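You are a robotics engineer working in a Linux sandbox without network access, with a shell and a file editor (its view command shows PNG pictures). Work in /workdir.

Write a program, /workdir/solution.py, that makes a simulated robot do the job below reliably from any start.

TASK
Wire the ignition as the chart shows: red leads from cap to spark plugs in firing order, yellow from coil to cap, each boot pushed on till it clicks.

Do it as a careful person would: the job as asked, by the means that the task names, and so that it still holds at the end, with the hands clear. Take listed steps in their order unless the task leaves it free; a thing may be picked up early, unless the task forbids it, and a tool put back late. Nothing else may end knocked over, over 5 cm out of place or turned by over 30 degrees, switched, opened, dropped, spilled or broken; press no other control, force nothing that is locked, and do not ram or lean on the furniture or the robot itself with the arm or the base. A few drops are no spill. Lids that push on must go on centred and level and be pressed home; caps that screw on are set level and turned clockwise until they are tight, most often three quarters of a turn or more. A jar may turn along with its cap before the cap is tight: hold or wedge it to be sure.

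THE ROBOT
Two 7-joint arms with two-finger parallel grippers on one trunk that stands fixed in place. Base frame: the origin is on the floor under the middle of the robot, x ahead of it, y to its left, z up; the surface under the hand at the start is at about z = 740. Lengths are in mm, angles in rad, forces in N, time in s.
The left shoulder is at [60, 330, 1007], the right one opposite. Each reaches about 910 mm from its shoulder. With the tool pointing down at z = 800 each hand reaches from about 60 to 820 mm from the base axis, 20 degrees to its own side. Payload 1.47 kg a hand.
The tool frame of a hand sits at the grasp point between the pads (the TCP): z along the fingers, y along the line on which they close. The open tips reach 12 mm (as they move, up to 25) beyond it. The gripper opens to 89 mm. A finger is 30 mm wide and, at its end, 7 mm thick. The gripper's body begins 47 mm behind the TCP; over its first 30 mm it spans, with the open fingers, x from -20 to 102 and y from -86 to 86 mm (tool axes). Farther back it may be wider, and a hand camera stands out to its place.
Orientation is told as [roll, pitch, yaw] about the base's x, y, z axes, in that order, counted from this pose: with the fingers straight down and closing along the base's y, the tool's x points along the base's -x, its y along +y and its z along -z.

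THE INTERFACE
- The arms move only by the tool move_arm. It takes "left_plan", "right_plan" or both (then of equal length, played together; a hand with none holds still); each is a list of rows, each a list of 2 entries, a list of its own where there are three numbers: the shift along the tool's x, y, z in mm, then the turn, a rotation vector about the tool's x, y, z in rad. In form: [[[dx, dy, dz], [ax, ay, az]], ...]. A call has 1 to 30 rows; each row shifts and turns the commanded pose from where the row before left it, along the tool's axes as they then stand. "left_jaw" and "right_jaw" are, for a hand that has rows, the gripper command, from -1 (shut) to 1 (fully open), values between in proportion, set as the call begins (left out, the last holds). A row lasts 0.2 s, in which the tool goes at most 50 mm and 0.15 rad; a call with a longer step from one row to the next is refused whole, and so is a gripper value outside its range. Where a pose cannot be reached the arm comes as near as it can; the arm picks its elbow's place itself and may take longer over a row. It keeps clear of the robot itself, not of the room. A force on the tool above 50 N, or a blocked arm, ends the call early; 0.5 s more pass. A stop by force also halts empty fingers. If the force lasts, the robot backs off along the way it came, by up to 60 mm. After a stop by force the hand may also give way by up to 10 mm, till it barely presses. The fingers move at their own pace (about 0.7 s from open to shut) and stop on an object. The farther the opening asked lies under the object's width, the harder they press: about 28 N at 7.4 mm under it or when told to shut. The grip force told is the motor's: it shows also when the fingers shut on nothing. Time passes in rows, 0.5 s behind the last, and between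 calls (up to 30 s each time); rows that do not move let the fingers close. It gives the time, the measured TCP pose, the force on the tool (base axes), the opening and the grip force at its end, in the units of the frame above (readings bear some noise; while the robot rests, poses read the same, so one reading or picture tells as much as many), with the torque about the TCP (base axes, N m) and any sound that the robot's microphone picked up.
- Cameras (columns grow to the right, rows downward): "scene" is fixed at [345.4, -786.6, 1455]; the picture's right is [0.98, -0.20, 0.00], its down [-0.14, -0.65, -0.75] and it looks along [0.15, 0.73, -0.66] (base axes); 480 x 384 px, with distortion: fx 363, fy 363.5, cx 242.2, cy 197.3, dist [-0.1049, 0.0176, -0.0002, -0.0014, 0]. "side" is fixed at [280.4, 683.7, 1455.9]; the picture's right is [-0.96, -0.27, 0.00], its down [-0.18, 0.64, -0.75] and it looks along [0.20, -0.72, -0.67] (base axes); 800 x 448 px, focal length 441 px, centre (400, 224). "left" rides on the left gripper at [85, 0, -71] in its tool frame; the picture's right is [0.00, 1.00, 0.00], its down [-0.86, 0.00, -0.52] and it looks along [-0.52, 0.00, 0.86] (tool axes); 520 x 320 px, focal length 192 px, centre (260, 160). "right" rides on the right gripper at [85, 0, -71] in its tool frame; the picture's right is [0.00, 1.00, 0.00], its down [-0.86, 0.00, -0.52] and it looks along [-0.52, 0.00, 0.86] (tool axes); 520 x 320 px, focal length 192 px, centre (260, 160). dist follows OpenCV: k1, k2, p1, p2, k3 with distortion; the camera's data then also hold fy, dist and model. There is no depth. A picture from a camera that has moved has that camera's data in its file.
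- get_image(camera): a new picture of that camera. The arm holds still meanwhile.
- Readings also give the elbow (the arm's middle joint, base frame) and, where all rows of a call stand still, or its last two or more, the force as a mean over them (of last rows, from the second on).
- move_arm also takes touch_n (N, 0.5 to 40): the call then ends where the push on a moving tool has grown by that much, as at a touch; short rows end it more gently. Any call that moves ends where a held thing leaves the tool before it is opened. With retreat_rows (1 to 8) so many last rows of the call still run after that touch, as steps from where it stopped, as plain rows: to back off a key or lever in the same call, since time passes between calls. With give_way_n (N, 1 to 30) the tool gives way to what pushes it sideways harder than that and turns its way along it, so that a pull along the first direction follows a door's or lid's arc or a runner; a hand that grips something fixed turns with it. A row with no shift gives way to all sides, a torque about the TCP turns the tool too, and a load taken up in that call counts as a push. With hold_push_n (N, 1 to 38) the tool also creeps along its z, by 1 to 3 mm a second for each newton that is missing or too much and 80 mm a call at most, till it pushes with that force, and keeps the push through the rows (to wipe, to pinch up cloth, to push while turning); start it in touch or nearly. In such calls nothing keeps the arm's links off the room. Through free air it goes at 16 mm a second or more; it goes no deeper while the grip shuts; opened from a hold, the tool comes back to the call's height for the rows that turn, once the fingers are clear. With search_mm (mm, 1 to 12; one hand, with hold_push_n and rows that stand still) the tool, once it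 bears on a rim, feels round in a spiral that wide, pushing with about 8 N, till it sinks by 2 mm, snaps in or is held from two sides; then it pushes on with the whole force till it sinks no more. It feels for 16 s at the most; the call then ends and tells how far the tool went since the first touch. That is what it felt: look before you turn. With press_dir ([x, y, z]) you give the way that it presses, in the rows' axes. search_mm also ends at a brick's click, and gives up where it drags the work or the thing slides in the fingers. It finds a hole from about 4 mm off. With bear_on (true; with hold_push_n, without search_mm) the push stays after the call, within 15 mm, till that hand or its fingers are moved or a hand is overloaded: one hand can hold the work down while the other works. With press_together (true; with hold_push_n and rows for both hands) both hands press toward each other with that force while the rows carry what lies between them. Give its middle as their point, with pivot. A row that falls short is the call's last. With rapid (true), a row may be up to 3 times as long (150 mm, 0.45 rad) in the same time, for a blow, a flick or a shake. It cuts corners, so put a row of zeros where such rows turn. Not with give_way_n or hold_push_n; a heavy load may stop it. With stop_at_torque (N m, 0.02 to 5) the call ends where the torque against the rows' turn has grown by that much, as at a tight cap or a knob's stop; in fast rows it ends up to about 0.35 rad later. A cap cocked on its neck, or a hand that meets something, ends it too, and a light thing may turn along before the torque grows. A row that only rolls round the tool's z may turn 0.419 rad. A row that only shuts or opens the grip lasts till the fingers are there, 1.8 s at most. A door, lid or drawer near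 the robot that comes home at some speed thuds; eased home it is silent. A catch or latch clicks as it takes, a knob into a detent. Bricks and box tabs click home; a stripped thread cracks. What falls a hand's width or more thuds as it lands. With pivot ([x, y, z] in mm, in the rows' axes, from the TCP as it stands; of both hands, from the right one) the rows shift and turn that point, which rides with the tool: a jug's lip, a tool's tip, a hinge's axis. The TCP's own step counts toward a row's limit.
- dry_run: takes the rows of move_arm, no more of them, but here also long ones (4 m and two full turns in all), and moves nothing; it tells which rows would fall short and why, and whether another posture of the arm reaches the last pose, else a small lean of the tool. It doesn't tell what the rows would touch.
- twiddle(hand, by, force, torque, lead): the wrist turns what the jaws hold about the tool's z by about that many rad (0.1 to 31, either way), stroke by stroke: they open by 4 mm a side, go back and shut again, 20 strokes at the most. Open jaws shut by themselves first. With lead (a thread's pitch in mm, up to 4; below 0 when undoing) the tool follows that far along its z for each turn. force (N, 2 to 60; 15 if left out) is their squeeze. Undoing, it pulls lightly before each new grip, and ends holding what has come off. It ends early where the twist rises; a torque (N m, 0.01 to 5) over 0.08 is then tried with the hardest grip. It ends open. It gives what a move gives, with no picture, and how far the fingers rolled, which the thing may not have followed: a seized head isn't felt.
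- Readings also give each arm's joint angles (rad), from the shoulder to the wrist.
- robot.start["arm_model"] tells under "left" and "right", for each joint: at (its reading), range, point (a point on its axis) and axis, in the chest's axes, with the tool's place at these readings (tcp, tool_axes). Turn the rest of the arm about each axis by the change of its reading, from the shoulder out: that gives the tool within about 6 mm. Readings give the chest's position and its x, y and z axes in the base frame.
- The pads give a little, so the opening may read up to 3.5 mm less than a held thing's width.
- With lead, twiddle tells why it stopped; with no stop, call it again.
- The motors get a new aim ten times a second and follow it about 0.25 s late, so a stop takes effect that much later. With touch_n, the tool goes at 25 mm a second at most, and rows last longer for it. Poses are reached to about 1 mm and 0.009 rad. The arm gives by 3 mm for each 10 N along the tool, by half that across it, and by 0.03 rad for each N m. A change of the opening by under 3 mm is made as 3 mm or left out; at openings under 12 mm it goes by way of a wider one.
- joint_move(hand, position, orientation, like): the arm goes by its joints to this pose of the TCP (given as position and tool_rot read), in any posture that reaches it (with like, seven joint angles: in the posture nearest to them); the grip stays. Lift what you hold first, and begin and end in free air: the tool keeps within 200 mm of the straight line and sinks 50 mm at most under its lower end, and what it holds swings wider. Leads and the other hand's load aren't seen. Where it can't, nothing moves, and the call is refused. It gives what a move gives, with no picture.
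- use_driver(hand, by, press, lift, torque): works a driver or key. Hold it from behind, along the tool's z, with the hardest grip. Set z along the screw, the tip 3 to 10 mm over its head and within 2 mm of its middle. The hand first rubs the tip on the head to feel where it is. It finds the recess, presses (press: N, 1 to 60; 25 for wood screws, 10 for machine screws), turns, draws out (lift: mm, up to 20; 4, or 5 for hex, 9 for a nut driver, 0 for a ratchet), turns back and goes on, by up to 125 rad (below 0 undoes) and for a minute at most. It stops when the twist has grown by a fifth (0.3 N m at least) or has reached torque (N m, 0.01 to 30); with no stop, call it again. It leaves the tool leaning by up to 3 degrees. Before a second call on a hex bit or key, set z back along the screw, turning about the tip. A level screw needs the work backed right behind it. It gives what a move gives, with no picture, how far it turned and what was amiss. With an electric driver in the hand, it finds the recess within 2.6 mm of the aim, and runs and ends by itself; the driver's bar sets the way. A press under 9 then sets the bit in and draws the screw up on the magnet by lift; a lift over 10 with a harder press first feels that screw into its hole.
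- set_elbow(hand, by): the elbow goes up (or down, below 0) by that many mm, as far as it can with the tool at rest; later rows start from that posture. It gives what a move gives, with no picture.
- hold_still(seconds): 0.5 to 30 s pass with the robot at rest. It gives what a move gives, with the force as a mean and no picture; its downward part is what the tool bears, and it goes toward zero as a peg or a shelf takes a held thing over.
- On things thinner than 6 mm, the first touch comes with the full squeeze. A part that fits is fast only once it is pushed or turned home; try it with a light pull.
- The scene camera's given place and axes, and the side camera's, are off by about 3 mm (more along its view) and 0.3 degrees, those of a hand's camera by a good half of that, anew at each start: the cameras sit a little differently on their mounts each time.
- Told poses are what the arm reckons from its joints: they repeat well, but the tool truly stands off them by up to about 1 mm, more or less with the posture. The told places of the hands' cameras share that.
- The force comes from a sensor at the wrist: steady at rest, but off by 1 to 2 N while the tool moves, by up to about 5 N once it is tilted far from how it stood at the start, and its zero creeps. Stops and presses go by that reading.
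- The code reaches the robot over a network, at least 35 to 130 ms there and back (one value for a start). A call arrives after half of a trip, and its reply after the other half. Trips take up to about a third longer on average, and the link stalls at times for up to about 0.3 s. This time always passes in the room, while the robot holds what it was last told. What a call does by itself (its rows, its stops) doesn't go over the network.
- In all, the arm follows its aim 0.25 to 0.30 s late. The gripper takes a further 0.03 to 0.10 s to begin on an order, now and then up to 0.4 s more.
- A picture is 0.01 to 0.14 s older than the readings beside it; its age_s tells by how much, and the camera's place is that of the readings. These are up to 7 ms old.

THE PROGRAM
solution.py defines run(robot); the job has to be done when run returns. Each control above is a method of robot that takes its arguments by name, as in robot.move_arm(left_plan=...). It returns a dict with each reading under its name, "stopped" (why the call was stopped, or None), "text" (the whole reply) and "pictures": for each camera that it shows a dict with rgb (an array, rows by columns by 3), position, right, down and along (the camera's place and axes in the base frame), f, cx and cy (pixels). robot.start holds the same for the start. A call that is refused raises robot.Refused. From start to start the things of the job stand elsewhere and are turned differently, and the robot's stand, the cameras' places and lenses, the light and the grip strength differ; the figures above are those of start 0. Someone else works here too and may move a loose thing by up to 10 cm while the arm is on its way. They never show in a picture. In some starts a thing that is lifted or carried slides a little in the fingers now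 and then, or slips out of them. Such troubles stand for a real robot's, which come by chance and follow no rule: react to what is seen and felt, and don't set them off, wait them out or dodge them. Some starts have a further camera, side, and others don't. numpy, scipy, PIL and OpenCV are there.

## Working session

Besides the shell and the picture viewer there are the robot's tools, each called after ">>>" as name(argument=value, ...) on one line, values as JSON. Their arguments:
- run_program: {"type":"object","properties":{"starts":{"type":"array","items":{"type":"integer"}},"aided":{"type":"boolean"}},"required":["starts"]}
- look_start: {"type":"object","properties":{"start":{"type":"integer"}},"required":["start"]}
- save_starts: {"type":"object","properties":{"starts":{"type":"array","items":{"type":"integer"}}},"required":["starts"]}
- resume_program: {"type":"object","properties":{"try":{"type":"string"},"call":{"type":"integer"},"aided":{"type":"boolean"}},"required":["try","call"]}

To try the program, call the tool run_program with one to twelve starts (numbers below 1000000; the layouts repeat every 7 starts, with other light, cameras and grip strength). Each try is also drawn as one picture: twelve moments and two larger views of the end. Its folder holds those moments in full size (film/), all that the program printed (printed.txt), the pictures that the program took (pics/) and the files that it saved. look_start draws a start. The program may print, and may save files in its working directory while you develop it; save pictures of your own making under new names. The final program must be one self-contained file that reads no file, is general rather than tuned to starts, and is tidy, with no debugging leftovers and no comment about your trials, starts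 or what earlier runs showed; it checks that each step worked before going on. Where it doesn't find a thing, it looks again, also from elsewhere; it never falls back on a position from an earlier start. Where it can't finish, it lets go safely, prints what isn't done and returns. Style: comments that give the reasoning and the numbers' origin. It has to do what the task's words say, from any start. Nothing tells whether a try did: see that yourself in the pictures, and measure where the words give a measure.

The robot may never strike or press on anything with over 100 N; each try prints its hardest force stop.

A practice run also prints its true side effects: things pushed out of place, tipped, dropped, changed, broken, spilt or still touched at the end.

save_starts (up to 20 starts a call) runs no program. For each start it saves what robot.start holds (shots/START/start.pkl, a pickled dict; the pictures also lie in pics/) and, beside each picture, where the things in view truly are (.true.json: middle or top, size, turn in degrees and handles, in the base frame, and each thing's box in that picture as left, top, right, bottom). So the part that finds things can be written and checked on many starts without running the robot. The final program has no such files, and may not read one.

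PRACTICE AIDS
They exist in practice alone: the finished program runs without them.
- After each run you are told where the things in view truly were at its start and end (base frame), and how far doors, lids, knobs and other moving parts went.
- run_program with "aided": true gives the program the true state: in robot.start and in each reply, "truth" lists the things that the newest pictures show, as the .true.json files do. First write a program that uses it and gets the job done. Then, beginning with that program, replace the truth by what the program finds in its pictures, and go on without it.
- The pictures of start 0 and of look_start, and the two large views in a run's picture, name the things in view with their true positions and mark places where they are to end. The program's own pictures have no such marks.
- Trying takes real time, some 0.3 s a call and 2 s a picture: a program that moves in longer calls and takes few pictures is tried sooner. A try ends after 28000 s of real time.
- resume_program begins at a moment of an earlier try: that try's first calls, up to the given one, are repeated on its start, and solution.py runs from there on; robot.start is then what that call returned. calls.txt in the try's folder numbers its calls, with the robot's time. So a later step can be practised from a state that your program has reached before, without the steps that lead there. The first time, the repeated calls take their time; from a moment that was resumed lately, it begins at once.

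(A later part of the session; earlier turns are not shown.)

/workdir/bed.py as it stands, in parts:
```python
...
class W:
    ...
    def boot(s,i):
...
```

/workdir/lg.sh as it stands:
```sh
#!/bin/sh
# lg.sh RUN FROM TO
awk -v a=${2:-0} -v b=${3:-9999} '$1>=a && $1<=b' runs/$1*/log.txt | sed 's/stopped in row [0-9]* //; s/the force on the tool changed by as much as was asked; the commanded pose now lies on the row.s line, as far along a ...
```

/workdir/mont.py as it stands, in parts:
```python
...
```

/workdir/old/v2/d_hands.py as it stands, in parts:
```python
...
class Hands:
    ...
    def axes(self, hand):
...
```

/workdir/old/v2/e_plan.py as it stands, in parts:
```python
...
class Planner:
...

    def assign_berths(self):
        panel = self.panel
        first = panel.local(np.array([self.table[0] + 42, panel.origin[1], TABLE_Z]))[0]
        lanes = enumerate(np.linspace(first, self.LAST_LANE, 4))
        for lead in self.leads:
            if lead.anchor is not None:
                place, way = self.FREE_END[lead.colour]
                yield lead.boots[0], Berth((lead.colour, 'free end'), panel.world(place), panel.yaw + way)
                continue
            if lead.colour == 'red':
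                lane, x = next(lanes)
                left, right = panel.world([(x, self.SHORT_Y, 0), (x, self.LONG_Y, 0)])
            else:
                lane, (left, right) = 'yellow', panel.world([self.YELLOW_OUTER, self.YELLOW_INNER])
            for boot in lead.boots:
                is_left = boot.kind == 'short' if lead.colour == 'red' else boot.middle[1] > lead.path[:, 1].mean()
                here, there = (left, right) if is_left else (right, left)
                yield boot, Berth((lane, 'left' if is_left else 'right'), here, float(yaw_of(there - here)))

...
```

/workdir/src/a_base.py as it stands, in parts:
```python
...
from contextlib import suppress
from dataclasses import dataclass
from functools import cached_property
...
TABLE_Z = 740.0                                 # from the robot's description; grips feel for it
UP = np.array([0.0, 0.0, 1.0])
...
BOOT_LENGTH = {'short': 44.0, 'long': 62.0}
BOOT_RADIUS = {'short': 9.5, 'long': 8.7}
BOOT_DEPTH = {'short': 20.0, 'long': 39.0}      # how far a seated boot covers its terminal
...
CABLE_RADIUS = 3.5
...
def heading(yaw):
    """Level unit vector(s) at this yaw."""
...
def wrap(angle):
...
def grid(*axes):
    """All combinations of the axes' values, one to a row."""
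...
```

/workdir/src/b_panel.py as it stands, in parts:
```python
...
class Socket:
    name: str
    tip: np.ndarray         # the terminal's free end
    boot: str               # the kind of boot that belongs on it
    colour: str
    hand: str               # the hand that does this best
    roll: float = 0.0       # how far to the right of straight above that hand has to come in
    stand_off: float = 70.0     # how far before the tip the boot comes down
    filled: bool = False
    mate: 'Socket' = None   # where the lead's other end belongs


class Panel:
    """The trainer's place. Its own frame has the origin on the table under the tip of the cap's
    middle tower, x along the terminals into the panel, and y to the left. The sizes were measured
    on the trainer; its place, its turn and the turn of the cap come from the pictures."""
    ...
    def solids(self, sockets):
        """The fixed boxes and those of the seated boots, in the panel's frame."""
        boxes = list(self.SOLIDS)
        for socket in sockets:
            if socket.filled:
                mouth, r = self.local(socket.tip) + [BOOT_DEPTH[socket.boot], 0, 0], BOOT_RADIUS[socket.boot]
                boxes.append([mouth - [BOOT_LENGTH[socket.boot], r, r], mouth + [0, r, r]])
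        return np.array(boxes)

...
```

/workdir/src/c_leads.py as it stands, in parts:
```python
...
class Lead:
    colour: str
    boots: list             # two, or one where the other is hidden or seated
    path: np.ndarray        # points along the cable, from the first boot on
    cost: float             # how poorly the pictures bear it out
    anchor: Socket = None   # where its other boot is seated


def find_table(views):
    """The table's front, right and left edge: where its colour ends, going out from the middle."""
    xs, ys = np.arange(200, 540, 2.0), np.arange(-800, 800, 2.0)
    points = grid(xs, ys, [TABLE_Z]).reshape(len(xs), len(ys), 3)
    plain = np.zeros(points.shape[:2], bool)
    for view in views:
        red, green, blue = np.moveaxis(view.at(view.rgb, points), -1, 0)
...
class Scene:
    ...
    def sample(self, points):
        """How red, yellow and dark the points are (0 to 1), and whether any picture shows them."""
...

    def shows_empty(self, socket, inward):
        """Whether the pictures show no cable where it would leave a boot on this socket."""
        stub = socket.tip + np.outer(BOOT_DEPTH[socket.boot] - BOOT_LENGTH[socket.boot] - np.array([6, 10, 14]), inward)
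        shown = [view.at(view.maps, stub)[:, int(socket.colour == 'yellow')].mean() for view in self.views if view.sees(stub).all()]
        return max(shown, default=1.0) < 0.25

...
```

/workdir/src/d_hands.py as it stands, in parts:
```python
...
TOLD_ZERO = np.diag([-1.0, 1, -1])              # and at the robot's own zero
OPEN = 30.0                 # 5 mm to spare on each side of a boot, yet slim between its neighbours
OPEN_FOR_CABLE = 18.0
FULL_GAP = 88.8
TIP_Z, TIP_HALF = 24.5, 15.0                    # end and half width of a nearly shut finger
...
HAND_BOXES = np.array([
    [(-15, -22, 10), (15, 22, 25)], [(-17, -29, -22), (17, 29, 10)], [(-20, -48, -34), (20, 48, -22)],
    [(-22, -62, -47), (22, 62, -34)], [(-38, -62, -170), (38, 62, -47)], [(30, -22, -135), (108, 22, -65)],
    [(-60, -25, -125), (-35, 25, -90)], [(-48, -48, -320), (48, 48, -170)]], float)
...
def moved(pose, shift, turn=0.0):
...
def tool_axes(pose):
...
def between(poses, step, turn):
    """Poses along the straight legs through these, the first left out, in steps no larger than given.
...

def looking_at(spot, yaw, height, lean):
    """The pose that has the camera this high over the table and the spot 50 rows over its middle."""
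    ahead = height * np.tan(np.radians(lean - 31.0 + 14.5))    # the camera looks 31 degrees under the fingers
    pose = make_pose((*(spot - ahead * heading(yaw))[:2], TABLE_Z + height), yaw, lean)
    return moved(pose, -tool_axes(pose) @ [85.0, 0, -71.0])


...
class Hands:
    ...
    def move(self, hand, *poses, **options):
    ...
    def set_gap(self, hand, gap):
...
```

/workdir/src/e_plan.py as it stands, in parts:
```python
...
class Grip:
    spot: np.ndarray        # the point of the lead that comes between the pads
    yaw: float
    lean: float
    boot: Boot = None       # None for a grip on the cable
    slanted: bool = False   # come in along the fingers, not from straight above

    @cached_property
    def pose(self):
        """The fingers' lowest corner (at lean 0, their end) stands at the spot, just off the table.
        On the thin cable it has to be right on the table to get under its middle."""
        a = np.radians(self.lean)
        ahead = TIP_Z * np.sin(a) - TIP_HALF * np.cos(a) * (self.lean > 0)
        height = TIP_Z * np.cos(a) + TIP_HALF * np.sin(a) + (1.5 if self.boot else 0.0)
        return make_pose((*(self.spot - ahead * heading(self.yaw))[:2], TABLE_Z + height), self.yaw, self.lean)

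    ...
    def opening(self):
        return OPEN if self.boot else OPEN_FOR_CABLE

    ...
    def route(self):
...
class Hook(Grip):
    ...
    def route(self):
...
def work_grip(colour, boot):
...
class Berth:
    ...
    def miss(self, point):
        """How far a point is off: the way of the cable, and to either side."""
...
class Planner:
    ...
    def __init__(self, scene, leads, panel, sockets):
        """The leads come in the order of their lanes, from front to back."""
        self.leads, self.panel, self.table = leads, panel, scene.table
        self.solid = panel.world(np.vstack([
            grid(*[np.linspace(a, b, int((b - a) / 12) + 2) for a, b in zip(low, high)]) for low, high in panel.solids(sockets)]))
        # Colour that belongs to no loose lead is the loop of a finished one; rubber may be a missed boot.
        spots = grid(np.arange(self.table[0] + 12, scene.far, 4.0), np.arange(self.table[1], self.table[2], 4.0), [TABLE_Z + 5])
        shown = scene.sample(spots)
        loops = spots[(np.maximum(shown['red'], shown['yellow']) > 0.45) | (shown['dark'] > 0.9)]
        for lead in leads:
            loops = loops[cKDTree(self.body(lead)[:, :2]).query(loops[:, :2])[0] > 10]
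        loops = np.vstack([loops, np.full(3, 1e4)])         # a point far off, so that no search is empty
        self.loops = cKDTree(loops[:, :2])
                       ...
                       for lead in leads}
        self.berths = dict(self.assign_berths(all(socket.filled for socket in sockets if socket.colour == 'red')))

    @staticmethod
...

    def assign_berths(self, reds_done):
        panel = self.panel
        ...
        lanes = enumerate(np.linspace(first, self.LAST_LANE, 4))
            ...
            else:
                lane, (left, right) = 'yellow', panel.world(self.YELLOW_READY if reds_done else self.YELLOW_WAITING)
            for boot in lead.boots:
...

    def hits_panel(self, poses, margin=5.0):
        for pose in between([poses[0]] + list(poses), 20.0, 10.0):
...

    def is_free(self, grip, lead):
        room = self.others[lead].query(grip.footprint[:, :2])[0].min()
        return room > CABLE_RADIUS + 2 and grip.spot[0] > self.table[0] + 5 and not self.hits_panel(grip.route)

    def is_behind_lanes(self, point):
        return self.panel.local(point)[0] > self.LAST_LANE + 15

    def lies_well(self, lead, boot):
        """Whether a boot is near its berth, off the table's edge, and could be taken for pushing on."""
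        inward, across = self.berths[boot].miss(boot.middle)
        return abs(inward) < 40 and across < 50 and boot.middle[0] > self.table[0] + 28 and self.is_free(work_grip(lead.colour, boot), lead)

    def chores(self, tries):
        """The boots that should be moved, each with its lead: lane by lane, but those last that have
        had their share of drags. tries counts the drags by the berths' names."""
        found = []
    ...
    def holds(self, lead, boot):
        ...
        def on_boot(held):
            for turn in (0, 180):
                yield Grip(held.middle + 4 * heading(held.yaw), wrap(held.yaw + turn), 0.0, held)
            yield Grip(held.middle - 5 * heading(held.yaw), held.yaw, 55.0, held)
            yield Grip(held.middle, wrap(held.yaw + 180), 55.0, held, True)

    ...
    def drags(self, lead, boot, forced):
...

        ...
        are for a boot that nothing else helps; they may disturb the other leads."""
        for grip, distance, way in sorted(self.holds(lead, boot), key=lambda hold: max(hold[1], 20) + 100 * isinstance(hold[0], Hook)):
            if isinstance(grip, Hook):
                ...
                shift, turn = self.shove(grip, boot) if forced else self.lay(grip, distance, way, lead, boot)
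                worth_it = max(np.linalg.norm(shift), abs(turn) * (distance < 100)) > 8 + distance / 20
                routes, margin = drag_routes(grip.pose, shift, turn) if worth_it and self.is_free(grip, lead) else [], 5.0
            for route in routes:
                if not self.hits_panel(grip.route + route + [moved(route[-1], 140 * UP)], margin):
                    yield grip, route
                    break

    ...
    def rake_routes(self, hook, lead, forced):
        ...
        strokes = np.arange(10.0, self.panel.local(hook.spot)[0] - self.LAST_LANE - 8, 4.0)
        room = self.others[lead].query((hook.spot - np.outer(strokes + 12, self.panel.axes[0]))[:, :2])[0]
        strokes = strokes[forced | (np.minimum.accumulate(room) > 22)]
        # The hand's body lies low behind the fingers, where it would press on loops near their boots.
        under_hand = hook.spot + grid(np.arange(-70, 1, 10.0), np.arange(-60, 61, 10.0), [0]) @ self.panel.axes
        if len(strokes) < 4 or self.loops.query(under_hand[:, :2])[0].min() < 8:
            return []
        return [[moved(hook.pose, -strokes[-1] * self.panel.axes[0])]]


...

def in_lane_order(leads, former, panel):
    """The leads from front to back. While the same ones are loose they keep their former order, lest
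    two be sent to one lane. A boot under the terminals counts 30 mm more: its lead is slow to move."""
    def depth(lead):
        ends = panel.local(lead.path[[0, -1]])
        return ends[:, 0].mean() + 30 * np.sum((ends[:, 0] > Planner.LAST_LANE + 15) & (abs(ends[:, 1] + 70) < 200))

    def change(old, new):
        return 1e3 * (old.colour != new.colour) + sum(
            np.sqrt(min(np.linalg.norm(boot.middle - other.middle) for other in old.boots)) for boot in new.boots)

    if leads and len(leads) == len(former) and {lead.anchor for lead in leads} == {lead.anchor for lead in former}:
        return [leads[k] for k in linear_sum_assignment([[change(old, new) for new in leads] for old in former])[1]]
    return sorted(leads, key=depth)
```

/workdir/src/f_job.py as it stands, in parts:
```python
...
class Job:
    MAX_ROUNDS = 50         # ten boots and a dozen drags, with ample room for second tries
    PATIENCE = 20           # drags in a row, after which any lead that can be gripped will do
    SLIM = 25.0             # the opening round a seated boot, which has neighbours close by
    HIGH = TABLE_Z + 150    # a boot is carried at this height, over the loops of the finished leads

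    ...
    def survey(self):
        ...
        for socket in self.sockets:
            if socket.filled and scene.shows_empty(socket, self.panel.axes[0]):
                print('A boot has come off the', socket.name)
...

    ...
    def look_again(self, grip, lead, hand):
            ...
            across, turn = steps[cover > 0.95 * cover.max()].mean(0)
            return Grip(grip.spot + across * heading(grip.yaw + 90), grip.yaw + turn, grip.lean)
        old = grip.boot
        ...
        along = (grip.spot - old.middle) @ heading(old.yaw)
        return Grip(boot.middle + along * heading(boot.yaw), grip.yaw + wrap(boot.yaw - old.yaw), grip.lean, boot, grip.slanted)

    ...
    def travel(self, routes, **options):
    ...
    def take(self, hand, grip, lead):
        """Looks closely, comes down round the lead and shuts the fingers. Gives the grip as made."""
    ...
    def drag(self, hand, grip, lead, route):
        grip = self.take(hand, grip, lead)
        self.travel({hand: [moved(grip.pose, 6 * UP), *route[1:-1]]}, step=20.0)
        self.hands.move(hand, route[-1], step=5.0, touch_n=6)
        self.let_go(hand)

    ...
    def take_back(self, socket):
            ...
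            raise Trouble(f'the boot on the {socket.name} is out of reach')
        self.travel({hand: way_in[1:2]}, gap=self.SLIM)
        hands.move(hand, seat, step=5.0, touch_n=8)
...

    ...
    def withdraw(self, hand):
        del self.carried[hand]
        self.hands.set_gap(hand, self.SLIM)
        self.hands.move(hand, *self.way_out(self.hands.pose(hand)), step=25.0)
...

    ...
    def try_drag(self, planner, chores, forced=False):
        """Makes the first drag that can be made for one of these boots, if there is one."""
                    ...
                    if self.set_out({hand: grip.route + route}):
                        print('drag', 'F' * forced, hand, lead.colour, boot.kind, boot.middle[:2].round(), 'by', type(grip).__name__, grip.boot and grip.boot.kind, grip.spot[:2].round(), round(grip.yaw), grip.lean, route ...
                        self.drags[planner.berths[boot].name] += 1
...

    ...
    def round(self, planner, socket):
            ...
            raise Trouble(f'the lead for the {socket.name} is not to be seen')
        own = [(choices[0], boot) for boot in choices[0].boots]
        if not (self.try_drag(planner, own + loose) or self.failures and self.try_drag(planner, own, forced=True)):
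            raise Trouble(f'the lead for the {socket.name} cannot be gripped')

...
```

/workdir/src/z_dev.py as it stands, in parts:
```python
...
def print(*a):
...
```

```bash
cd /workdir && cat sv.py dev.py; python3 sv.py 024_start32 '[19]'; cp v/a.png v/b.png; python3 sv.py 024_start28 '[15,19,20,28]'
```

```text
import sys,glob
from mont import mont
d=glob.glob(f'runs/{sys.argv[1]}*')[0] if '_' in sys.argv[1] else sorted(glob.glob(f'runs/{sys.argv[1]}*'))[0]
fs=sorted(glob.glob(d+'/s[0-9][0-9].jpg'))
if len(sys.argv)>2: fs=[f for f in fs if int(f[-6:-4]) in eval(sys.argv[2])]
import cv2
mont([cv2.imread(f)[:,30:800] for f in fs],'v/a.png',2 if len(fs)<=8 else 3,1 if len(fs)<=8 else .8)
import glob,pickle,json,sys,time,os
exec(''.join(open(f).read() for f in sorted(glob.glob('/workdir/src/[a-y]_*.py'))))
from mont import mont
np.set_printoptions(precision=1,suppress=True,linewidth=160)
def pk(k,n): return pickle.load(open(f'/workdir/runs/008_start{k}/{n}.pkl','rb'))
def png(f):
    p=json.load(open(f[:-4]+'.json'));p['rgb']=cv2.imread(f)[...,::-1].copy();return p
def show(view,s=3,crop=None):
    im=np.clip(view.rgb[...,::-1]*150,0,255).astype('u1');return cv2.resize(im,None,fx=s,fy=s,interpolation=cv2.INTER_CUBIC)
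def dots(im,view,P,s=3,col=(0,255,0),r=2):
    u,v=view.project(np.asarray(P).reshape(-1,3))
    for a,b in zip(u,v): cv2.circle(im,(int(round((a+.5)*s-.5)),int(round((b+.5)*s-.5))),r,col,-1)
def setup(k):
    sh={h:camera_side_shift([pk(k,'p0_'+h),pk(k,'p1_'+h)]) for h in('left','right')}
    return sh
def draw(scene,leads,s=1.0):
    xs,ys=np.arange(680,270,-1/s),np.arange(600,-680,-1/s)
    P=grid(xs,ys,[TABLE_Z+6]).reshape(len(xs),len(ys),3);ims=[];w=[]
    for v in scene.views:
        ims.append(v.at(v.rgb,P));w.append((v.sees(P)*(0.02+(v.at(v.maps,P)[...,3]>.5))/np.linalg.norm(P-v.position,axis=-1)**12)[...,None])
    im=sum(a*b for a,b in zip(ims,w))/(sum(w)+1e-60);im=np.clip(im[...,::-1]*160,0,255).astype('u1').copy()
    im[~scene.sample(P)['seen']]//=2
    px=lambda p:(int((600-p[1])*s),int((680-p[0])*s))
    C=[(255,0,0),(0,255,0),(255,255,0),(255,0,255),(255,255,255),(0,128,255),(0,0,0)]
    for i,l in enumerate(leads):
        c=C[i%7]
        for p in l.path[::2]: cv2.circle(im,px(p),1,c,-1)
        for b in l.boots:
            cv2.line(im,px(b.rear),px(b.mouth),c,1);cv2.circle(im,px(b.mouth),3,c,1)
            cv2.putText(im,b.kind[0].upper()+'%.2f'%b.fit,px(b.middle+[14,25,0]),0,.4,c)
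        cv2.putText(im,'%s%.0f'%(l.colour[0],l.cost),px(l.path[len(l.path)//3]+[6,0,0]),0,.45,c)
    return im
import ast
def survey_at(run,T):
    """Scene of the survey of the round that began at or before T."""
    d=glob.glob(f'/workdir/runs/{run}*')[0]
    s=[x for x in [ast.literal_eval(l.split('STATE')[1].strip()) for l in open(d+'/state.txt')] if x['t']<=T][-1]
    calls=[l.split() for l in open(d+'/calls.txt')]
    files=[f for f in sorted(glob.glob(d+'/pics/*.png'),key=lambda f:int(os.path.basename(f).split('_')[0])) if '/000_' not in f]
    gi=[c for c in calls if c[3]=='get_image'][-len(files):]
    ns=[f for c,f in zip(gi,files) if float(c[1])>s['t']+.3][:2]
    P=Panel(*s['panel']);S=P.sockets()
    for a,f in zip(S,s['filled']): a.filled=f
    V=[View(png(n),s['shift'][h]) for n,h in zip(ns,SIDE)]
    return Scene(V,P,S,s['table']),P,S
```

View /workdir/v/a.png

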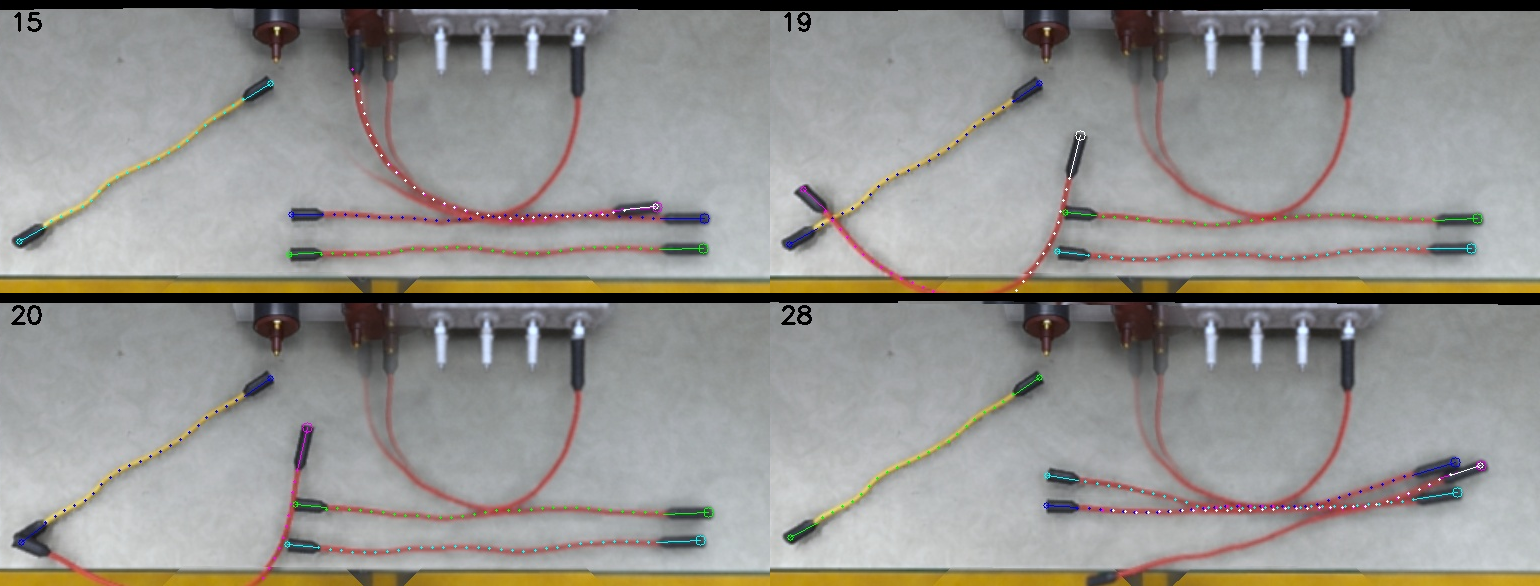

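View /workdir/v/b.png

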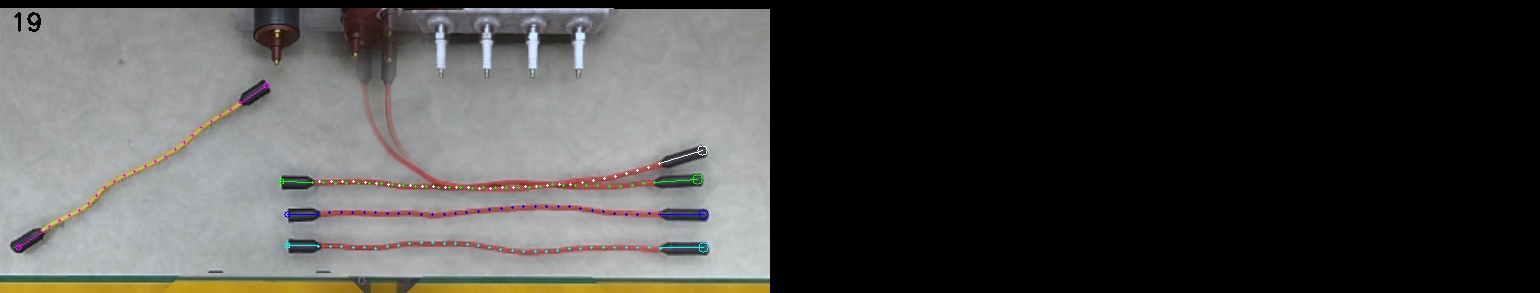

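```bash
cd /workdir && cat bed.py; cat t12.py; python3 -c "import mujoco" ; which gcc cc g++ clang; python3 -c "import numba"
```

```text
import dev
from dev import *
import sys,builtins
from scipy.linalg import solveh_banded
DS=8.;BT=3;BN=3;MT=.7;EI=float(os.environ.get('EI',600))
class W:
    """rod with Coulomb friction (IRLS); boots roll sideways"""
    def __init__(s,col,a,b,rng):
        s.col=col;s.kinds=['short','long' if col=='red' else 'short']
        s.n0,s.n1=5,(8 if col=='red' else 5);N=int(round(CABLE_LENGTH[col]/DS))+s.n0+s.n1+1
        d=unit(np.array(b,float)-a);t=(np.arange(N)-N/2)*DS
        s.p=(np.array(a)+b)/2+t[:,None]*d+(3*np.sin(t/45+rng.uniform(0,6)))[:,None]*[d[1],-d[0]];s.seat=[None,None]
        D=np.diff(np.eye(N),2,axis=0);k=np.full(N-2,EI);k[:s.n0]*=50;k[-s.n1:]*=50;s.K=np.kron(D.T@(k[:,None]*D),np.eye(2))
    def boot(s,i):
        q=s.p if i==0 else s.p[::-1];n=(s.n0,s.n1)[i];y=float(yaw_of(q[0]-q[n]));k=s.kinds[i]
        return Boot(k,np.r_[q[n],749]+heading(y)*BOOT_LENGTH[k]/2,y,.5,{})
    def step(s,idx,tg):
        N=len(s.p);old=s.p.copy();p=s.p.copy()
        fixed=[j for e,js in((0,[0,4]),(1,[N-1,N-5])) if s.seat[e] for j in js]
        isb=np.zeros(N,bool);isb[:s.n0]=True;isb[-s.n1:]=True
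        for it in range(3):
            u=unit(np.diff(p,axis=0));t=np.vstack([u,u[-1:]]);n=t[:,::-1]*[-1,1]
            d=np.maximum(np.linalg.norm(p-old,axis=1),0.15) if it else np.full(N,1.5)
            wt=np.where(isb,BT,1)*MT/d;wn=np.where(isb,BN,1)/d;ref=old.copy()
            for ii,r in((idx,tg),(fixed,old[fixed])): wt[ii]=wn[ii]=1e6;ref[ii]=r
            B=wt[:,None,None]*t[:,:,None]*t[:,None]+wn[:,None,None]*n[:,:,None]*n[:,None]
            H=s.K.copy().reshape(N,2,N,2);I=np.arange(N);H[I,:,I,:]+=B;g=np.einsum('nij,nj->ni',B,ref)
            U=1e5*u[:,:,None]*u[:,None];a,b=I[:-1],I[1:]
            H[a,:,a,:]+=U;H[b,:,b,:]+=U;H[a,:,b,:]-=U;H[b,:,a,:]-=U;g[1:]+=1e5*DS*u;g[:-1]-=1e5*DS*u
            H=H.reshape(2*N,2*N);p=solveh_banded(np.array([np.r_[np.diag(H,-k),np.zeros(k)] for k in range(6)]),g.ravel(),lower=True).reshape(N,2)
        p[:,0]=np.where(abs(p[:,1]+50)<262,np.minimum(p[:,0],640),p[:,0]);s.p=p
    def rad(s):
        r=np.full(len(s.p),4.5);r[:s.n0]=r[-s.n1:]=9;return r
    def shove(s,old,free,done=()):
        for o in s.world:
            if o is s or o in done or any(o.seat): continue
            D=np.linalg.norm(s.p[:,None]-o.p[None],axis=2);pen=s.rad()[:,None]+o.rad()-D
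            if pen.max()<=0: continue
            D0=np.linalg.norm(old[:,None]-o.p[None],axis=2);over=(D0<.5*(s.rad()[:,None]+o.rad())+.8).any(1)
            over=np.convolve(over,np.ones(9),'same')>0;pen[over|free]=0
            pen[((s.p-old)[:,None]*(o.p[None]-old[:,None])).sum(-1)<=0]=0
            js=[];tg=[]
            while pen.max()>.3:
                i,j=np.unravel_index(np.argmax(pen),pen.shape);t=unit(o.p[min(j+1,len(o.p)-1)]-o.p[max(j-1,0)]);n=t[::-1]*[-1,1]
                n=n*np.sign(n@(o.p[j]-old[i]));js.append(j);tg.append(o.p[j]+n*max(s.rad()[i]+o.rad()[j]-n@(o.p[j]-s.p[i]),0)*min(1,pen[i,j]/2));pen[:,max(j-6,0):j+7]=0
            if js: q=o.p.copy();o.step(js,np.array(tg));o.shove(q,np.zeros(len(q),bool),done+(s,))
    def drag(s,spot,legs,release=True,lift=9):
        N=len(s.p);i=int(np.clip(np.argmin(np.linalg.norm(s.p-spot[:2],axis=1)),1,N-2));idx=[i-1,i+1];p0=s.p[idx]-spot[:2];cur=np.r_[spot[:2],0]
        for leg in legs:
            for q in np.linspace(cur,leg,int(max(np.linalg.norm(leg[:2]-cur[:2])/4,abs(leg[2]-cur[2])/3))+2)[1:]:
                a=np.radians(q[2]);old=s.p;s.step(idx,q[:2]+p0@np.array([[np.cos(a),np.sin(a)],[-np.sin(a),np.cos(a)]]));s.shove(old,abs(np.arange(N)-i)<lift)
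            cur=leg
        for _ in range(4*release): s.step([],np.zeros((0,2)))
REAL=[[(526,305,530,-227),(548,152,433,-368),(324,315,314,-218),(379,132,373,-401),(611,302,545,-65)],[(526,354,562,-177),(380,127,399,-408),(320,304,324,-228),(630,281,488,-230),(502,201,541,-171)],[(363,165,361,-370),(337,333,317,-201),(384,290,439,-241),(449,138,556,-375),(574,263,471,-96)],[(318,272,322,-260),(464,250,463,-283),(385,170,369,-362),(572,163,554,-370),(517,111,539,-262)],[(574,300,456,-215),(404,106,427,-426),(343,382,338,-147),(404,272,558,-234),(465,230,581,-120)],[(320,187,329,-346),(415,176,436,-355),(372,163,365,-369),(448,125,598,-381),(496,296,596,-61)],[(397,168,400,-361),(375,304,322,-225),(554,118,521,-410),(425,294,421,-238),(570,329,624,-39)]]
def world(seed):
    r=np.random.default_rng(seed);U=r.uniform
    if seed<7: E=REAL[seed]
    else:
        E=[]
        for (x0,x1),(y0,y1),an,h in(((318,350),(-80,120),4,265),((360,415),(-160,-90),4,265),((410,545),(-90,90),16,265),((480,565),(-145,30),17,265),((520,600),(-80,145),18,187)):
            while 1:
                c=np.array([U(x0,x1),U(y0,y1)]);d=heading(90+U(-an,an))[:2]*h;e=(*(c+d),*(c-d))
                if min(e[0],e[2])>312 and max(e[0],e[2])<630 and all(abs(e[i]-o[i])>20 or abs(e[i+1]-o[i+1])>60 for o in E for i in(0,2)):break
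            E.append(e)
    ws=[W('red' if i<4 else 'yellow',e[:2],e[2:],r) for i,e in enumerate(E)]
    for w in ws:w.world=ws
    return ws
class FS:
    table=(290,-640,536);far=768
    def __init__(s,loops): s.t=cKDTree(np.vstack(loops+[np.full((1,2),1e4)]))
    def sample(s,P):
        r=(s.t.query(P[...,:2],distance_upper_bound=6)[0]<5)*1.;return {'red':r,'yellow':r*0,'dark':r*0}
class FH:
    def can_reach(s,h,r): return True
def pic(ws,txt):
    im=np.full((170,520,3),200,'u1');px=lambda p:(int((570-p[1])/2.4),int((690-p[0])/2.4))
    cv2.line(im,px((290,600)),px((290,-700)),(0,0,0))
    for lo,hi in Panel.SOLIDS: cv2.rectangle(im,px(lo[:2]+[560,25]),px(hi[:2]+[560,25]),(120,120,120),-1)
    for w in ws:
        cv2.polylines(im,[np.array([px(p) for p in w.p])],False,(0,0,220) if w.col=='red' else (0,180,220),2)
        for i in(0,1): b=w.boot(i);cv2.line(im,px(b.rear),px(b.mouth),(40,40,40),6)
    cv2.putText(im,txt,(5,12),0,.4,(0,0,0));return im
TROUBLE=int(os.environ.get('TR',0))
def play(seed,verbose=False):
    ws=world(seed);J=Job(type('R',(),{'start':{}}));J.hands=FH();P=J.panel=Panel(560,25,0,740,22);J.sockets=P.sockets();J.table=FS.table
    log=[];ims=[];dev.print=lambda *a:log.append(' '.join(map(str,a)));rng=np.random.default_rng(seed+99)
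    def survey():
        former=J.leads;J.leads=[];loops=[]
        for w in ws:
            if all(w.seat): loops.append(w.p);continue
            path=np.c_[w.p,np.full(len(w.p),745)][w.n0:-w.n1];fr=[i for i in(0,1) if not w.seat[i]]
            l=Lead(w.col,[w.boot(i) for i in fr],path[::-1] if fr==[1] else path,1.,w.seat[0] or w.seat[1]);l.w=w;l.fr=fr;J.leads.append(l)
        if verbose: ims.append(pic(ws,log[-1][:80] if log else ''))
        if any(not 292<w.boot(i).middle[0] or abs(w.boot(i).middle[1]+50)>605 for w in ws for i in(0,1)): raise RuntimeError('OFF EDGE')
        J.leads=in_lane_order(J.leads,former,P)
        return Planner(FS(loops),J.leads,P,J.sockets)
    def trouble(l):
        if TROUBLE and l.anchor is None and rng.random()<.05:
            d=heading(rng.uniform(0,360))[:2]*rng.uniform(50,100)
            if 315<(l.w.p+d)[:,0].min() and (l.w.p+d)[:,0].max()<630 and (l.w.p+d)[:,1].max()<520: l.w.p=l.w.p+d;raise Trouble('moved')
    def drag(h,g,l,route):
        trouble(l);l.w.drag(g.spot,[np.r_[g.spot[:2]+(r-g.pose)[:2],r[3]-g.yaw] for r in route[1:3]])
    def plug(h,g,l,s):
        trouble(l);t=float(wrap(-g.yaw));goal=np.r_[s.tip[:2]-[70+27,0],t];f=1
        if TROUBLE and rng.random()<.06:
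            f=rng.uniform(.2,1);l.w.drag(g.spot,[np.r_[g.spot[:2],0]*(1-f)+goal*f],lift=28);raise Trouble('slipped')
        l.w.drag(g.spot,[goal,np.r_[s.tip[:2]-[7,0],t]],False,28);s.filled=True;l.w.seat[l.fr[l.boots.index(g.boot)]]=s
    def rake(h,g,route):
        c=g.spot-[13,0,0];w=min(ws,key=lambda w:np.linalg.norm(w.p-c[:2],axis=1).min());w.drag(c,[np.r_[c[:2]+(route[-1]-g.pose)[:2],0]],lift=0)
    J.rake=rake
    J.survey,J.drag,J.plug,J.find_panel,J.clear_hands=survey,drag,plug,lambda:0,lambda:0;res='ok'
    try: J.work()
    except (Trouble,RuntimeError) as t: res=str(t)
    if verbose: mont(ims[verbose-1:][:24],'v/a.png',3);builtins.print('\n'.join(log[verbose-1:][:30]))
    return seed,res,sum(x.startswith('drag') for x in log)
if __name__=='__main__':
    if sys.argv[1]=='v': builtins.print(play(int(sys.argv[2]),int((sys.argv+[1])[3])))
    else:
        from multiprocessing import Pool
        R=Pool(2).map(play,range(int(sys.argv[1]),int(sys.argv[2])),1)
        builtins.print('drags',[r[2] for r in R],np.mean([r[2] for r in R]));builtins.print([r for r in R if r[1]!='ok'])
from t11 import *
J=Job(type('R',(),{'start':st}));P=J.panel=Panel(559,25,0,740,22);J.sockets=P.sockets()
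print([(s.name,round(s.roll)) for s in J.sockets])
def row(h,col,k,x,y,yaw,si,wait=False):
    g=work_grip(Lead(col,[],0,0),Boot(k,np.array([x,y,749.3]),yaw,.5,{}));s=J.sockets[si]
    r=g.route+(J.waiting_route(g) if wait else []);r=r+J.carry_route(r[-1],g,s)+[J.at_socket(g,s,BOOT_DEPTH[s.boot]+10)]
    t=time.time();m=A[h].margins(A[h].postures(home[h]),[home[h]]+r)
    # clearance to cylinders
    pts=[]
    def cyl(tip,x0,x1,rad):
        a=np.radians(np.arange(0,360,20));pts.append(P.world((np.array(tip)+np.stack([np.zeros(18),rad*np.cos(a),rad*np.sin(a)],-1))[None]+np.arange(x0,x1,2.)[:,None,None]*[1,0,0]).reshape(-1,3))
    for i,o in enumerate(J.sockets):
        if o is s: continue
        tip=P.local(o.tip);cyl(tip,0,40,7 if o.boot=='short' else 6)
        if i<si: d=BOOT_DEPTH[o.boot];L=BOOT_LENGTH[o.boot];cyl(tip,d-L+7,d,9.5);cyl(tip,d-L+3,d-L+7,6);cyl(tip,d-L-60,d-L+3,3.5)
    cyl(P.MIDDLE,37,88,55);cyl(P.COIL,30,82,25);pts.append(P.world(grid([88.],np.arange(-336,188,5.),np.arange(0,151,5.))));pts.append(P.world(grid([48.],np.arange(-314,-84,5.),np.arange(40,91,5.))))
    pts=np.vstack(pts);out=[]
    for dep in (0,4):
        pose=J.at_socket(g,s,BOOT_DEPTH[s.boot]+dep);loc=(pts-pose[:3])@tool_axes(pose);B=HAND_BOXES.copy();B[:3,0,1]+=5;B[:3,1,1]-=5
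        d=np.linalg.norm(np.maximum(np.maximum(B[:,0]-loc[:,None],loc[:,None]-B[:,1]),0),axis=-1).min(0);out.append(d.round())
    print(h[0],k[0],x,yaw,s.name[-7:],m,'%.2f'%(time.time()-t),*[o.astype(int)[:6] for o in out])
for x,si in((470,0),(424,2),(378,4),(332,6)):
    for h in SIDE: row(h,'red','short',x,125,90,si)
row('left','red','short',332,125,105,6)
for x,y,yaw,si in((471,-406,-62,1),(414,-360,-84,3),(371,-385,-77,5),(320,-386,-100,7)): row('right','red','long',x,y,yaw,si)
row('left','yellow','short',389,455,84,8);row('right','yellow','short',347,85,-96,9,1);row('right','yellow','short',380,120,-80,9,1)which: no gcc in (/usr/local/sbin:/usr/local/bin:/usr/sbin:/usr/bin:/sbin:/bin)
which: no cc in (/usr/local/sbin:/usr/local/bin:/usr/sbin:/usr/bin:/sbin:/bin)
which: no g++ in (/usr/local/sbin:/usr/local/bin:/usr/sbin:/usr/bin:/sbin:/bin)
which: no clang in (/usr/local/sbin:/usr/local/bin:/usr/sbin:/usr/bin:/sbin:/bin)
Traceback (most recent call last):
  File "<string>", line 1, in <module>
    import numba
ModuleNotFoundError: No module named 'numba'
```

```bash
cd /workdir && ./lg.sh 024_start31 0 9999 200 | grep -v joint_move | grep -B4 -A8 Trying | cut -c1-230; echo; ./lg.sh 024_start33 0 9999 200 | grep -v joint_move | grep -B2 -A3 Trying | cut -c1-230; for s in 27 28 29 30 31 32 33; do echo $s $(grep -c ' drag ' runs/024_start$s/log.txt); done
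```

```text
 507 SURVEY 20 y-2 S(543,188,-56) S(344,497,122) | r17 L(320,-360,-99)
 512 plug [('right', 'plug 1', ([ 320., -360.,  749.]), -99)]
 519    ahead [((42.7), (37.875), 11.8)]
 519       stop (right hand): the held thing left the tool; the commanded pose is now the measured one None
 519 Trying again: (right hand): the held thing left the tool; the commanded pose is now the measured one
 526 SURVEY 21 y-5 S(544,188,-58) S(344,497,121) | r17 L(319,-355,-101)
 530 plug [('right', 'plug 1', ([ 319., -355.,  749.]), -101)]
 537    ahead [((42.2), (40.375), 17.5)]
 541    later 40.125 17.5
 547    sunk [34.4  2.4 -1.4  0.2 -0.1  0.1] [1.6, 2.9, -1.9]
 551       stop None snap
 552    push [40.4  1.5  0.5  0.2  0.   0.2] [2.7, 4.6, -4.3] True
 557 SURVEY 22 y-2 S(543,188,-57) S(345,497,123)

  28 SURVEY 1 r4 L(328,-344,-90) S(321,185,91) | r4 S(374,163,90) L(364,-366,-89) | r3 S(417,176,96) L(436,-353,-88) | r4 L(596,-378,-84) S(450,125,116) | y2 S(596,-62,-79) S(499,296,110)
  34 drag  right red long [ 328. -344.] by Grip long [ 328. -348.] -90 0.0 [ 338. -421.  768.  -90.    0.    0.]
  39 Trying again: a finger landed on something
  45 SURVEY 2 r-5 L(329,-344,-86) S(321,187,89) | r-4 L(366,-365,-91) S(373,163,90) | r-4 S(417,176,95) L(437,-352,-88) | r-4 L(597,-378,-82) S(449,125,116) | y-6 S(499,295,110) S(596,-60,-82)
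  50 drag  right red long [ 329. -344.] by Grip long [ 330. -348.] -86 0.0 [ 338. -421.  768.  -90.    0.    0.]
  54 Trying again: a finger landed on something
  60 SURVEY 3 r-4 L(329,-344,-90) S(321,186,92) | r-4 S(373,163,89) L(364,-367,-91) | r-5 S(417,176,94) L(435,-353,-88) | r-5 S(450,125,116) L(596,-379,-83) | y-6 S(498,296,109) S(596,-61,-81)
  60       no reach left [ 329. -348.  766.  -90.    0.    0.] [ 338. -421.  768.  -90.    0.    0.] 0.02
  66 drag  right red long [ 329. -344.] by Grip long [ 329. -348.] 90 0.0 [ 338. -421.  768.   90.    0.    0.]
--
 101 SURVEY 5 r-2 S(334,126,90) L(340,-402,-89) | r-2 L(366,-366,-92) S(373,163,88) | r-3 L(435,-353,-90) S(417,176,96) | r-3 L(597,-379,-83) S(449,125,116) | y-6 S(498,296,110) S(595,-62,-80)
 107 drag  right red long [ 340. -402.] by Grip None [ 337. -342.] 89 0.0 [ 337. -354.  766.   90.    0.    0.]
 112 Trying again: a finger landed on something
 118 SURVEY 6 r-3 S(333,126,91) L(340,-402,-89) | r-3 L(367,-365,-90) S(373,163,89) | r-4 S(417,176,96) L(436,-352,-88) | r-3 S(449,125,116) L(597,-378,-83) | y-5 S(498,295,109) S(596,-61,-82)
 124 drag  right red long [ 367. -365.] by Grip long [ 367. -360.] -90 55.0 [ 383. -401.  770.  -90.   55.    0.]
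 139 SURVEY 7 r-2 L(340,-403,-88) S(334,126,91) | r5 S(371,113,92) L(387,-416,-88) | r-3 S(417,176,95) L(435,-353,-90) | r-3 S(449,125,116) L(597,-378,-83) | y-6 S(498,296,109) S(596,-62,-79)
27 9
28 24
29 30
30 14
31 13
32 17
33 13
```

```bash
cd /workdir && mkdir -p old/v4 && cp src/*.py old/v4/ && python3 - <<'P'
def sub(p, *pairs):
    s=open(p).read()
    for a,b in pairs:
        assert s.count(a)==1,(p,a,s.count(a))
        s=s.replace(a,b)
    open(p,'w').write(s)
sub('src/a_base.py',('from dataclasses import dataclass','from dataclasses import dataclass, replace'))
sub('src/d_hands.py',('''OPEN = 30.0                 # 5 mm to spare on each side of a boot, yet slim between its neighbours
OPEN_FOR_CABLE = 18.0
''','''OPEN = 30.0                 # for looking and letting go
ROUND_BOOT = 25.0           # 3 mm to spare on each side, so slim between neighbours
ROUND_CABLE = 15.0
'''))
sub('src/e_plan.py',
('''    slanted: bool = False   # come in along the fingers, not from straight above
''','''    slanted: bool = False   # come in along the fingers, not from straight above
    raised: bool = False    # stop at the boot's middle, over any cable that lies beside it
'''),
('''        height = TIP_Z * np.cos(a) + TIP_HALF * np.sin(a) + (1.5 if self.boot else 0.0)
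''','''        clearance = 2 * CABLE_RADIUS if self.raised else 1.5 if self.boot else 0.0
        height = TIP_Z * np.cos(a) + TIP_HALF * np.sin(a) + clearance
'''),
('return OPEN if self.boot else OPEN_FOR_CABLE','return ROUND_BOOT if self.boot else ROUND_CABLE'),
)
s=open('src/e_plan.py').read()
a=s.index("        # Colour that belongs to no loose lead"); b=s.index("    def assign_berths")
s=s[:a]+'''        # The cable of a seated boot leaves it level and has sunk to the table after some 170 mm.
        run = np.arange(0, 150, 10.0)[:, None]
        self.arches = np.vstack([np.zeros((0, 3))] + [socket.rear(panel) - run * panel.axes[0] - (run / 170) ** 2 * (socket.tip[2] - TABLE_Z) * UP
                                                      for socket in sockets if socket.filled])
        # Colour that belongs to no loose lead is the loop of a finished one; rubber may be a missed boot.
        spots = grid(np.arange(self.table[0] + 12, scene.far, 4.0), np.arange(self.table[1], self.table[2], 4.0), [TABLE_Z + 5])
        shown = scene.sample(spots)
        stray = self.distances(spots, [part for lead in leads for part in (lead.path, lead.rubber)]) > 10
        self.stray_cable = spots[stray & (np.maximum(shown['red'], shown['yellow']) > 0.45)]
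        self.stray_rubber = spots[stray & (shown['dark'] > 0.9)]
        self.berths = dict(self.assign_berths(all(socket.filled for socket in sockets if socket.colour == 'red')))

    @staticmethod
    def distances(points, parts):
        """How far, seen from above, each point is from the nearest of these sets of points."""
        return cKDTree(np.vstack([*parts, np.full(3, 1e4)])[:, :2]).query(points[:, :2])[0]

    def room(self, points, lead):
        """How far each point is from the cables and from the boots of all but this lead."""
        others = [other for other in self.leads if other is not lead]
        return (self.distances(points, [other.path for other in others] + [self.stray_cable]),
                self.distances(points, [other.rubber for other in others] + [self.stray_rubber]))

'''+s[b:]
a=s.index("    def hits_panel"); b=s.index("    def is_behind_lanes")
s=s[:a]+'''    def is_free(self, grip, lead):
        """Whether the hand can come down to this grip. A finger is thicker at a boot's height than at its end."""
        cables, boots = self.room(grip.footprint, lead)
        clear = boots.min() > 6 if grip.raised else boots.min() > 10 and cables.min() > 6
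        return clear and grip.spot[0] > self.table[0] + 5 and not hand_meets(self.solid, grip.route, 5.0)

    def in_the_way(self, grip, lead):
        """The other loose leads that lie under this grip, each with its boot that is farther from there."""
        return [(other, max(other.boots, key=lambda boot: np.linalg.norm(boot.middle - grip.spot))) for other in self.leads
                if other is not lead and other.anchor is None and self.distances(grip.footprint, [other.path, other.rubber]).min() <= 10]

'''+s[b:]
open('src/e_plan.py','w').write(s)
sub('src/e_plan.py',
('''        """Whether a boot is near its berth, off the table's edge, and could be taken for pushing on."""
        inward, across = self.berths[boot].miss(boot.middle)
        return abs(inward) < 40 and across < 50 and boot.middle[0] > self.table[0] + 28 and self.is_free(work_grip(lead.colour, boot), lead)
''','''        """Whether a boot is near its berth, off the table's edge, and could be taken for pushing on.
        The yellow lead need not be free to grip till its turn has come."""
        inward, across = self.berths[boot].miss(boot.middle)
        waits = lead.colour == 'yellow' and not self.reds_done
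        return (abs(inward) < 40 and across < 50 and boot.middle[0] > self.table[0] + 28
                and (waits or self.is_free(work_grip(lead.colour, boot), lead)))
'''),
('''        self.berths = dict(self.assign_berths(all(socket.filled for socket in sockets if socket.colour == 'red')))
''','''        self.reds_done = all(socket.filled for socket in sockets if socket.colour == 'red')
        self.berths = dict(self.assign_berths())
'''),
('def assign_berths(self, reds_done):','def assign_berths(self):'),
('self.YELLOW_READY if reds_done else','self.YELLOW_READY if self.reds_done else'),
('''            for turn in (0, 180):
                yield Grip(held.middle + 4 * heading(held.yaw), wrap(held.yaw + turn), 0.0, held)
            yield Grip(held.middle - 5''','''            for raised, along, turn in itertools.product((False, True), (4.0, BOOT_LENGTH[held.kind] / 2 - 4), (0, 180)):
                yield Grip(held.middle + along * heading(held.yaw), wrap(held.yaw + turn), 0.0, held, raised=raised)
            yield Grip(held.middle - 5'''),
('55.0, held, True)','55.0, held, slanted=True)'),
('''key=lambda hold: max(hold[1], 20) + 100 * isinstance(hold[0], Hook)):''','''key=lambda hold: max(hold[1], 20) + 30 * hold[0].raised + 100 * isinstance(hold[0], Hook)):'''),
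('> 8 + distance / 20','> 5 + distance / 15'),
('''                if not self.hits_panel(grip.route + route + [moved(route[-1], 140 * UP)], margin):
''','''                if not hand_meets(np.vstack([self.solid, self.arches]), grip.route + route + [moved(route[-1], 140 * UP)], margin):
'''),
('''        room = self.others[lead].query((hook.spot - np.outer(strokes + 12, self.panel.axes[0]))[:, :2])[0]
''','''        room = np.minimum(*self.room(hook.spot - np.outer(strokes + 12, self.panel.axes[0]), lead))
'''),
('''        # The hand's body lies low behind the fingers, where it would press on loops near their boots.
        under_hand = hook.spot + grid(np.arange(-70, 1, 10.0), np.arange(-60, 61, 10.0), [0]) @ self.panel.axes
        if len(strokes) < 4 or self.loops.query(under_hand[:, :2])[0].min() < 8:
            return []
        return [[moved(hook.pose, -strokes[-1] * self.panel.axes[0])]]
''','''        return [[moved(hook.pose, -strokes[-1] * self.panel.axes[0])]] if len(strokes) >= 4 else []
'''))
s=open('src/e_plan.py').read()
a=s.index("def in_lane_order")
s=s[:a]+'''def in_lane_order(leads, former, panel):
    """The leads from front to back. They keep their former order, lest two be sent to one lane; newly
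    found ones go behind. The end that is farther in under the panel counts most: it cannot be lifted
    over another lead."""
    def depth(lead):
        ends = panel.local(lead.path[[0, -1]])
        return np.average(ends[:, 0], weights=np.exp(-abs(ends[:, 1] + 70) / 60))

    def change(old, new):
        return 1e3 * (old.colour != new.colour) + np.mean(
            [np.sqrt(min(np.linalg.norm(boot.middle - other.middle) for other in old.boots)) for boot in new.boots])

    changes = np.reshape([change(old, new) for old in former for new in leads], (len(former), len(leads)))
    known = [leads[k] for i, k in zip(*linear_sum_assignment(changes)) if changes[i, k] < 1e3]
    return known + sorted((lead for lead in leads if lead not in known), key=depth)
'''
open('src/e_plan.py','w').write(s)
sub('src/d_hands.py',('''def looking_at(''','''def hand_meets(points, poses, margin):
    """Whether the hand comes this near to any of the points on its way through the poses."""
    for pose in between([poses[0], *poses], 20.0, 10.0):
        local = (points[np.linalg.norm(points - pose[:3], axis=1) < 330] - pose[:3]) @ tool_axes(pose)
        if np.any(np.all((local[:, None] > HAND_BOXES[:, 0] - margin) & (local[:, None] < HAND_BOXES[:, 1] + margin), -1)):
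            return True
    return False


def looking_at('''))
sub('src/c_leads.py',('''    anchor: Socket = None   # where its other boot is seated
''','''    anchor: Socket = None   # where its other boot is seated

    @cached_property
    def rubber(self):
        """Points that cover its boots to within 3 mm of their outline."""
        marks = grid(np.linspace(-0.42, 0.45, 9), [-6.0, 0.0, 6.0])
        return np.vstack([boot.middle + marks[:, :1] * BOOT_LENGTH[boot.kind] * heading(boot.yaw)
                          + marks[:, 1:] * heading(boot.yaw + 90) for boot in self.boots])
'''),
('''    def shows_empty(self, socket, inward):''','''    def shows_empty(self, socket, panel):'''),
('''socket.tip + np.outer(BOOT_DEPTH[socket.boot] - BOOT_LENGTH[socket.boot] - np.array([6, 10, 14]), inward)''','''socket.rear(panel) - np.outer([6, 10, 14], panel.axes[0])'''))
sub('src/b_panel.py',('''    mate: 'Socket' = None   # where the lead's other end belongs
''','''    mate: 'Socket' = None   # where the lead's other end belongs

    def rear(self, panel):
        """Where the cable leaves a boot that is seated here."""
        return self.tip + (BOOT_DEPTH[self.boot] - BOOT_LENGTH[self.boot]) * panel.axes[0]
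'''),
('''                mouth, r = self.local(socket.tip) + [BOOT_DEPTH[socket.boot], 0, 0], BOOT_RADIUS[socket.boot]
                boxes.append([mouth - [BOOT_LENGTH[socket.boot], r, r], mouth + [0, r, r]])
''','''                rear, r = self.local(socket.rear(self)), BOOT_RADIUS[socket.boot]
                boxes.append([rear - [0, r, r], rear + [BOOT_LENGTH[socket.boot], r, r]])
'''))
sub('src/f_job.py',('scene.shows_empty(socket, self.panel.axes[0])','scene.shows_empty(socket, self.panel)'),
('''    MAX_ROUNDS = 50         # ten boots and a dozen drags, with ample room for second tries
    PATIENCE = 20           # drags in a row, after which any lead that can be gripped will do
    SLIM = 25.0             # the opening round a seated boot, which has neighbours close by
''','''    MAX_ROUNDS = 70         # ten boots and a dozen drags, with ample room for second tries
    PATIENCE = 30           # drags in a row, after which any lead that can be gripped will do
'''),
('self.travel({hand: way_in[1:2]}, gap=self.SLIM)','self.travel({hand: way_in[1:2]}, gap=ROUND_BOOT)'),
('self.hands.set_gap(hand, self.SLIM)','self.hands.set_gap(hand, ROUND_BOOT)'),
('return Grip(grip.spot + across * heading(grip.yaw + 90), grip.yaw + turn, grip.lean)','return replace(grip, spot=grip.spot + across * heading(grip.yaw + 90), yaw=grip.yaw + turn)'),
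('return Grip(boot.middle + along * heading(boot.yaw), grip.yaw + wrap(boot.yaw - old.yaw), grip.lean, boot, grip.slanted)','return replace(grip, spot=boot.middle + along * heading(boot.yaw), yaw=grip.yaw + wrap(boot.yaw - old.yaw), boot=boot)'),
('''        grip = self.take(hand, grip, lead)
        self.travel({hand: [moved(grip.pose, 6 * UP), *route[1:-1]]}, step=20.0)
        self.hands.move(hand, route[-1], step=5.0, touch_n=6)
''','''        """A lead slides with under 1 N. The hand lets go where it meets more than would pull a boot off."""
        grip = self.take(hand, grip, lead)
        if not self.hands.move(hand, moved(grip.pose, 6 * UP), *route[1:], step=10.0, touch_n=7):
            print('   drag ended', self.hands.pose(hand) - route[-1], self.hands.reply[hand + '_wrist_force'])
'''),
('''        own = [(choices[0], boot) for boot in choices[0].boots]
        if not (self.try_drag(planner, own + loose) or self.failures and self.try_drag(planner, own, forced=True)):
''','''        lead = choices[0]
        own = [(lead, boot) for boot in lead.boots]
        others = [other for boot in lead.boots for other in planner.in_the_way(work_grip(lead.colour, boot), lead)]
        if not (self.try_drag(planner, own) or self.try_drag(planner, others, forced=True) or self.try_drag(planner, loose)
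                or self.failures and self.try_drag(planner, own, forced=True)):
'''),
("grip.boot and grip.boot.kind, grip.spot","grip.boot and grip.boot.kind, 'raised' * grip.raised, grip.spot"),
)
P
./mk.sh; grep -n "hits_panel\|\.loops\|\.others\|OPEN_FOR" src/*.py
```

```text
1530 solution.py
```

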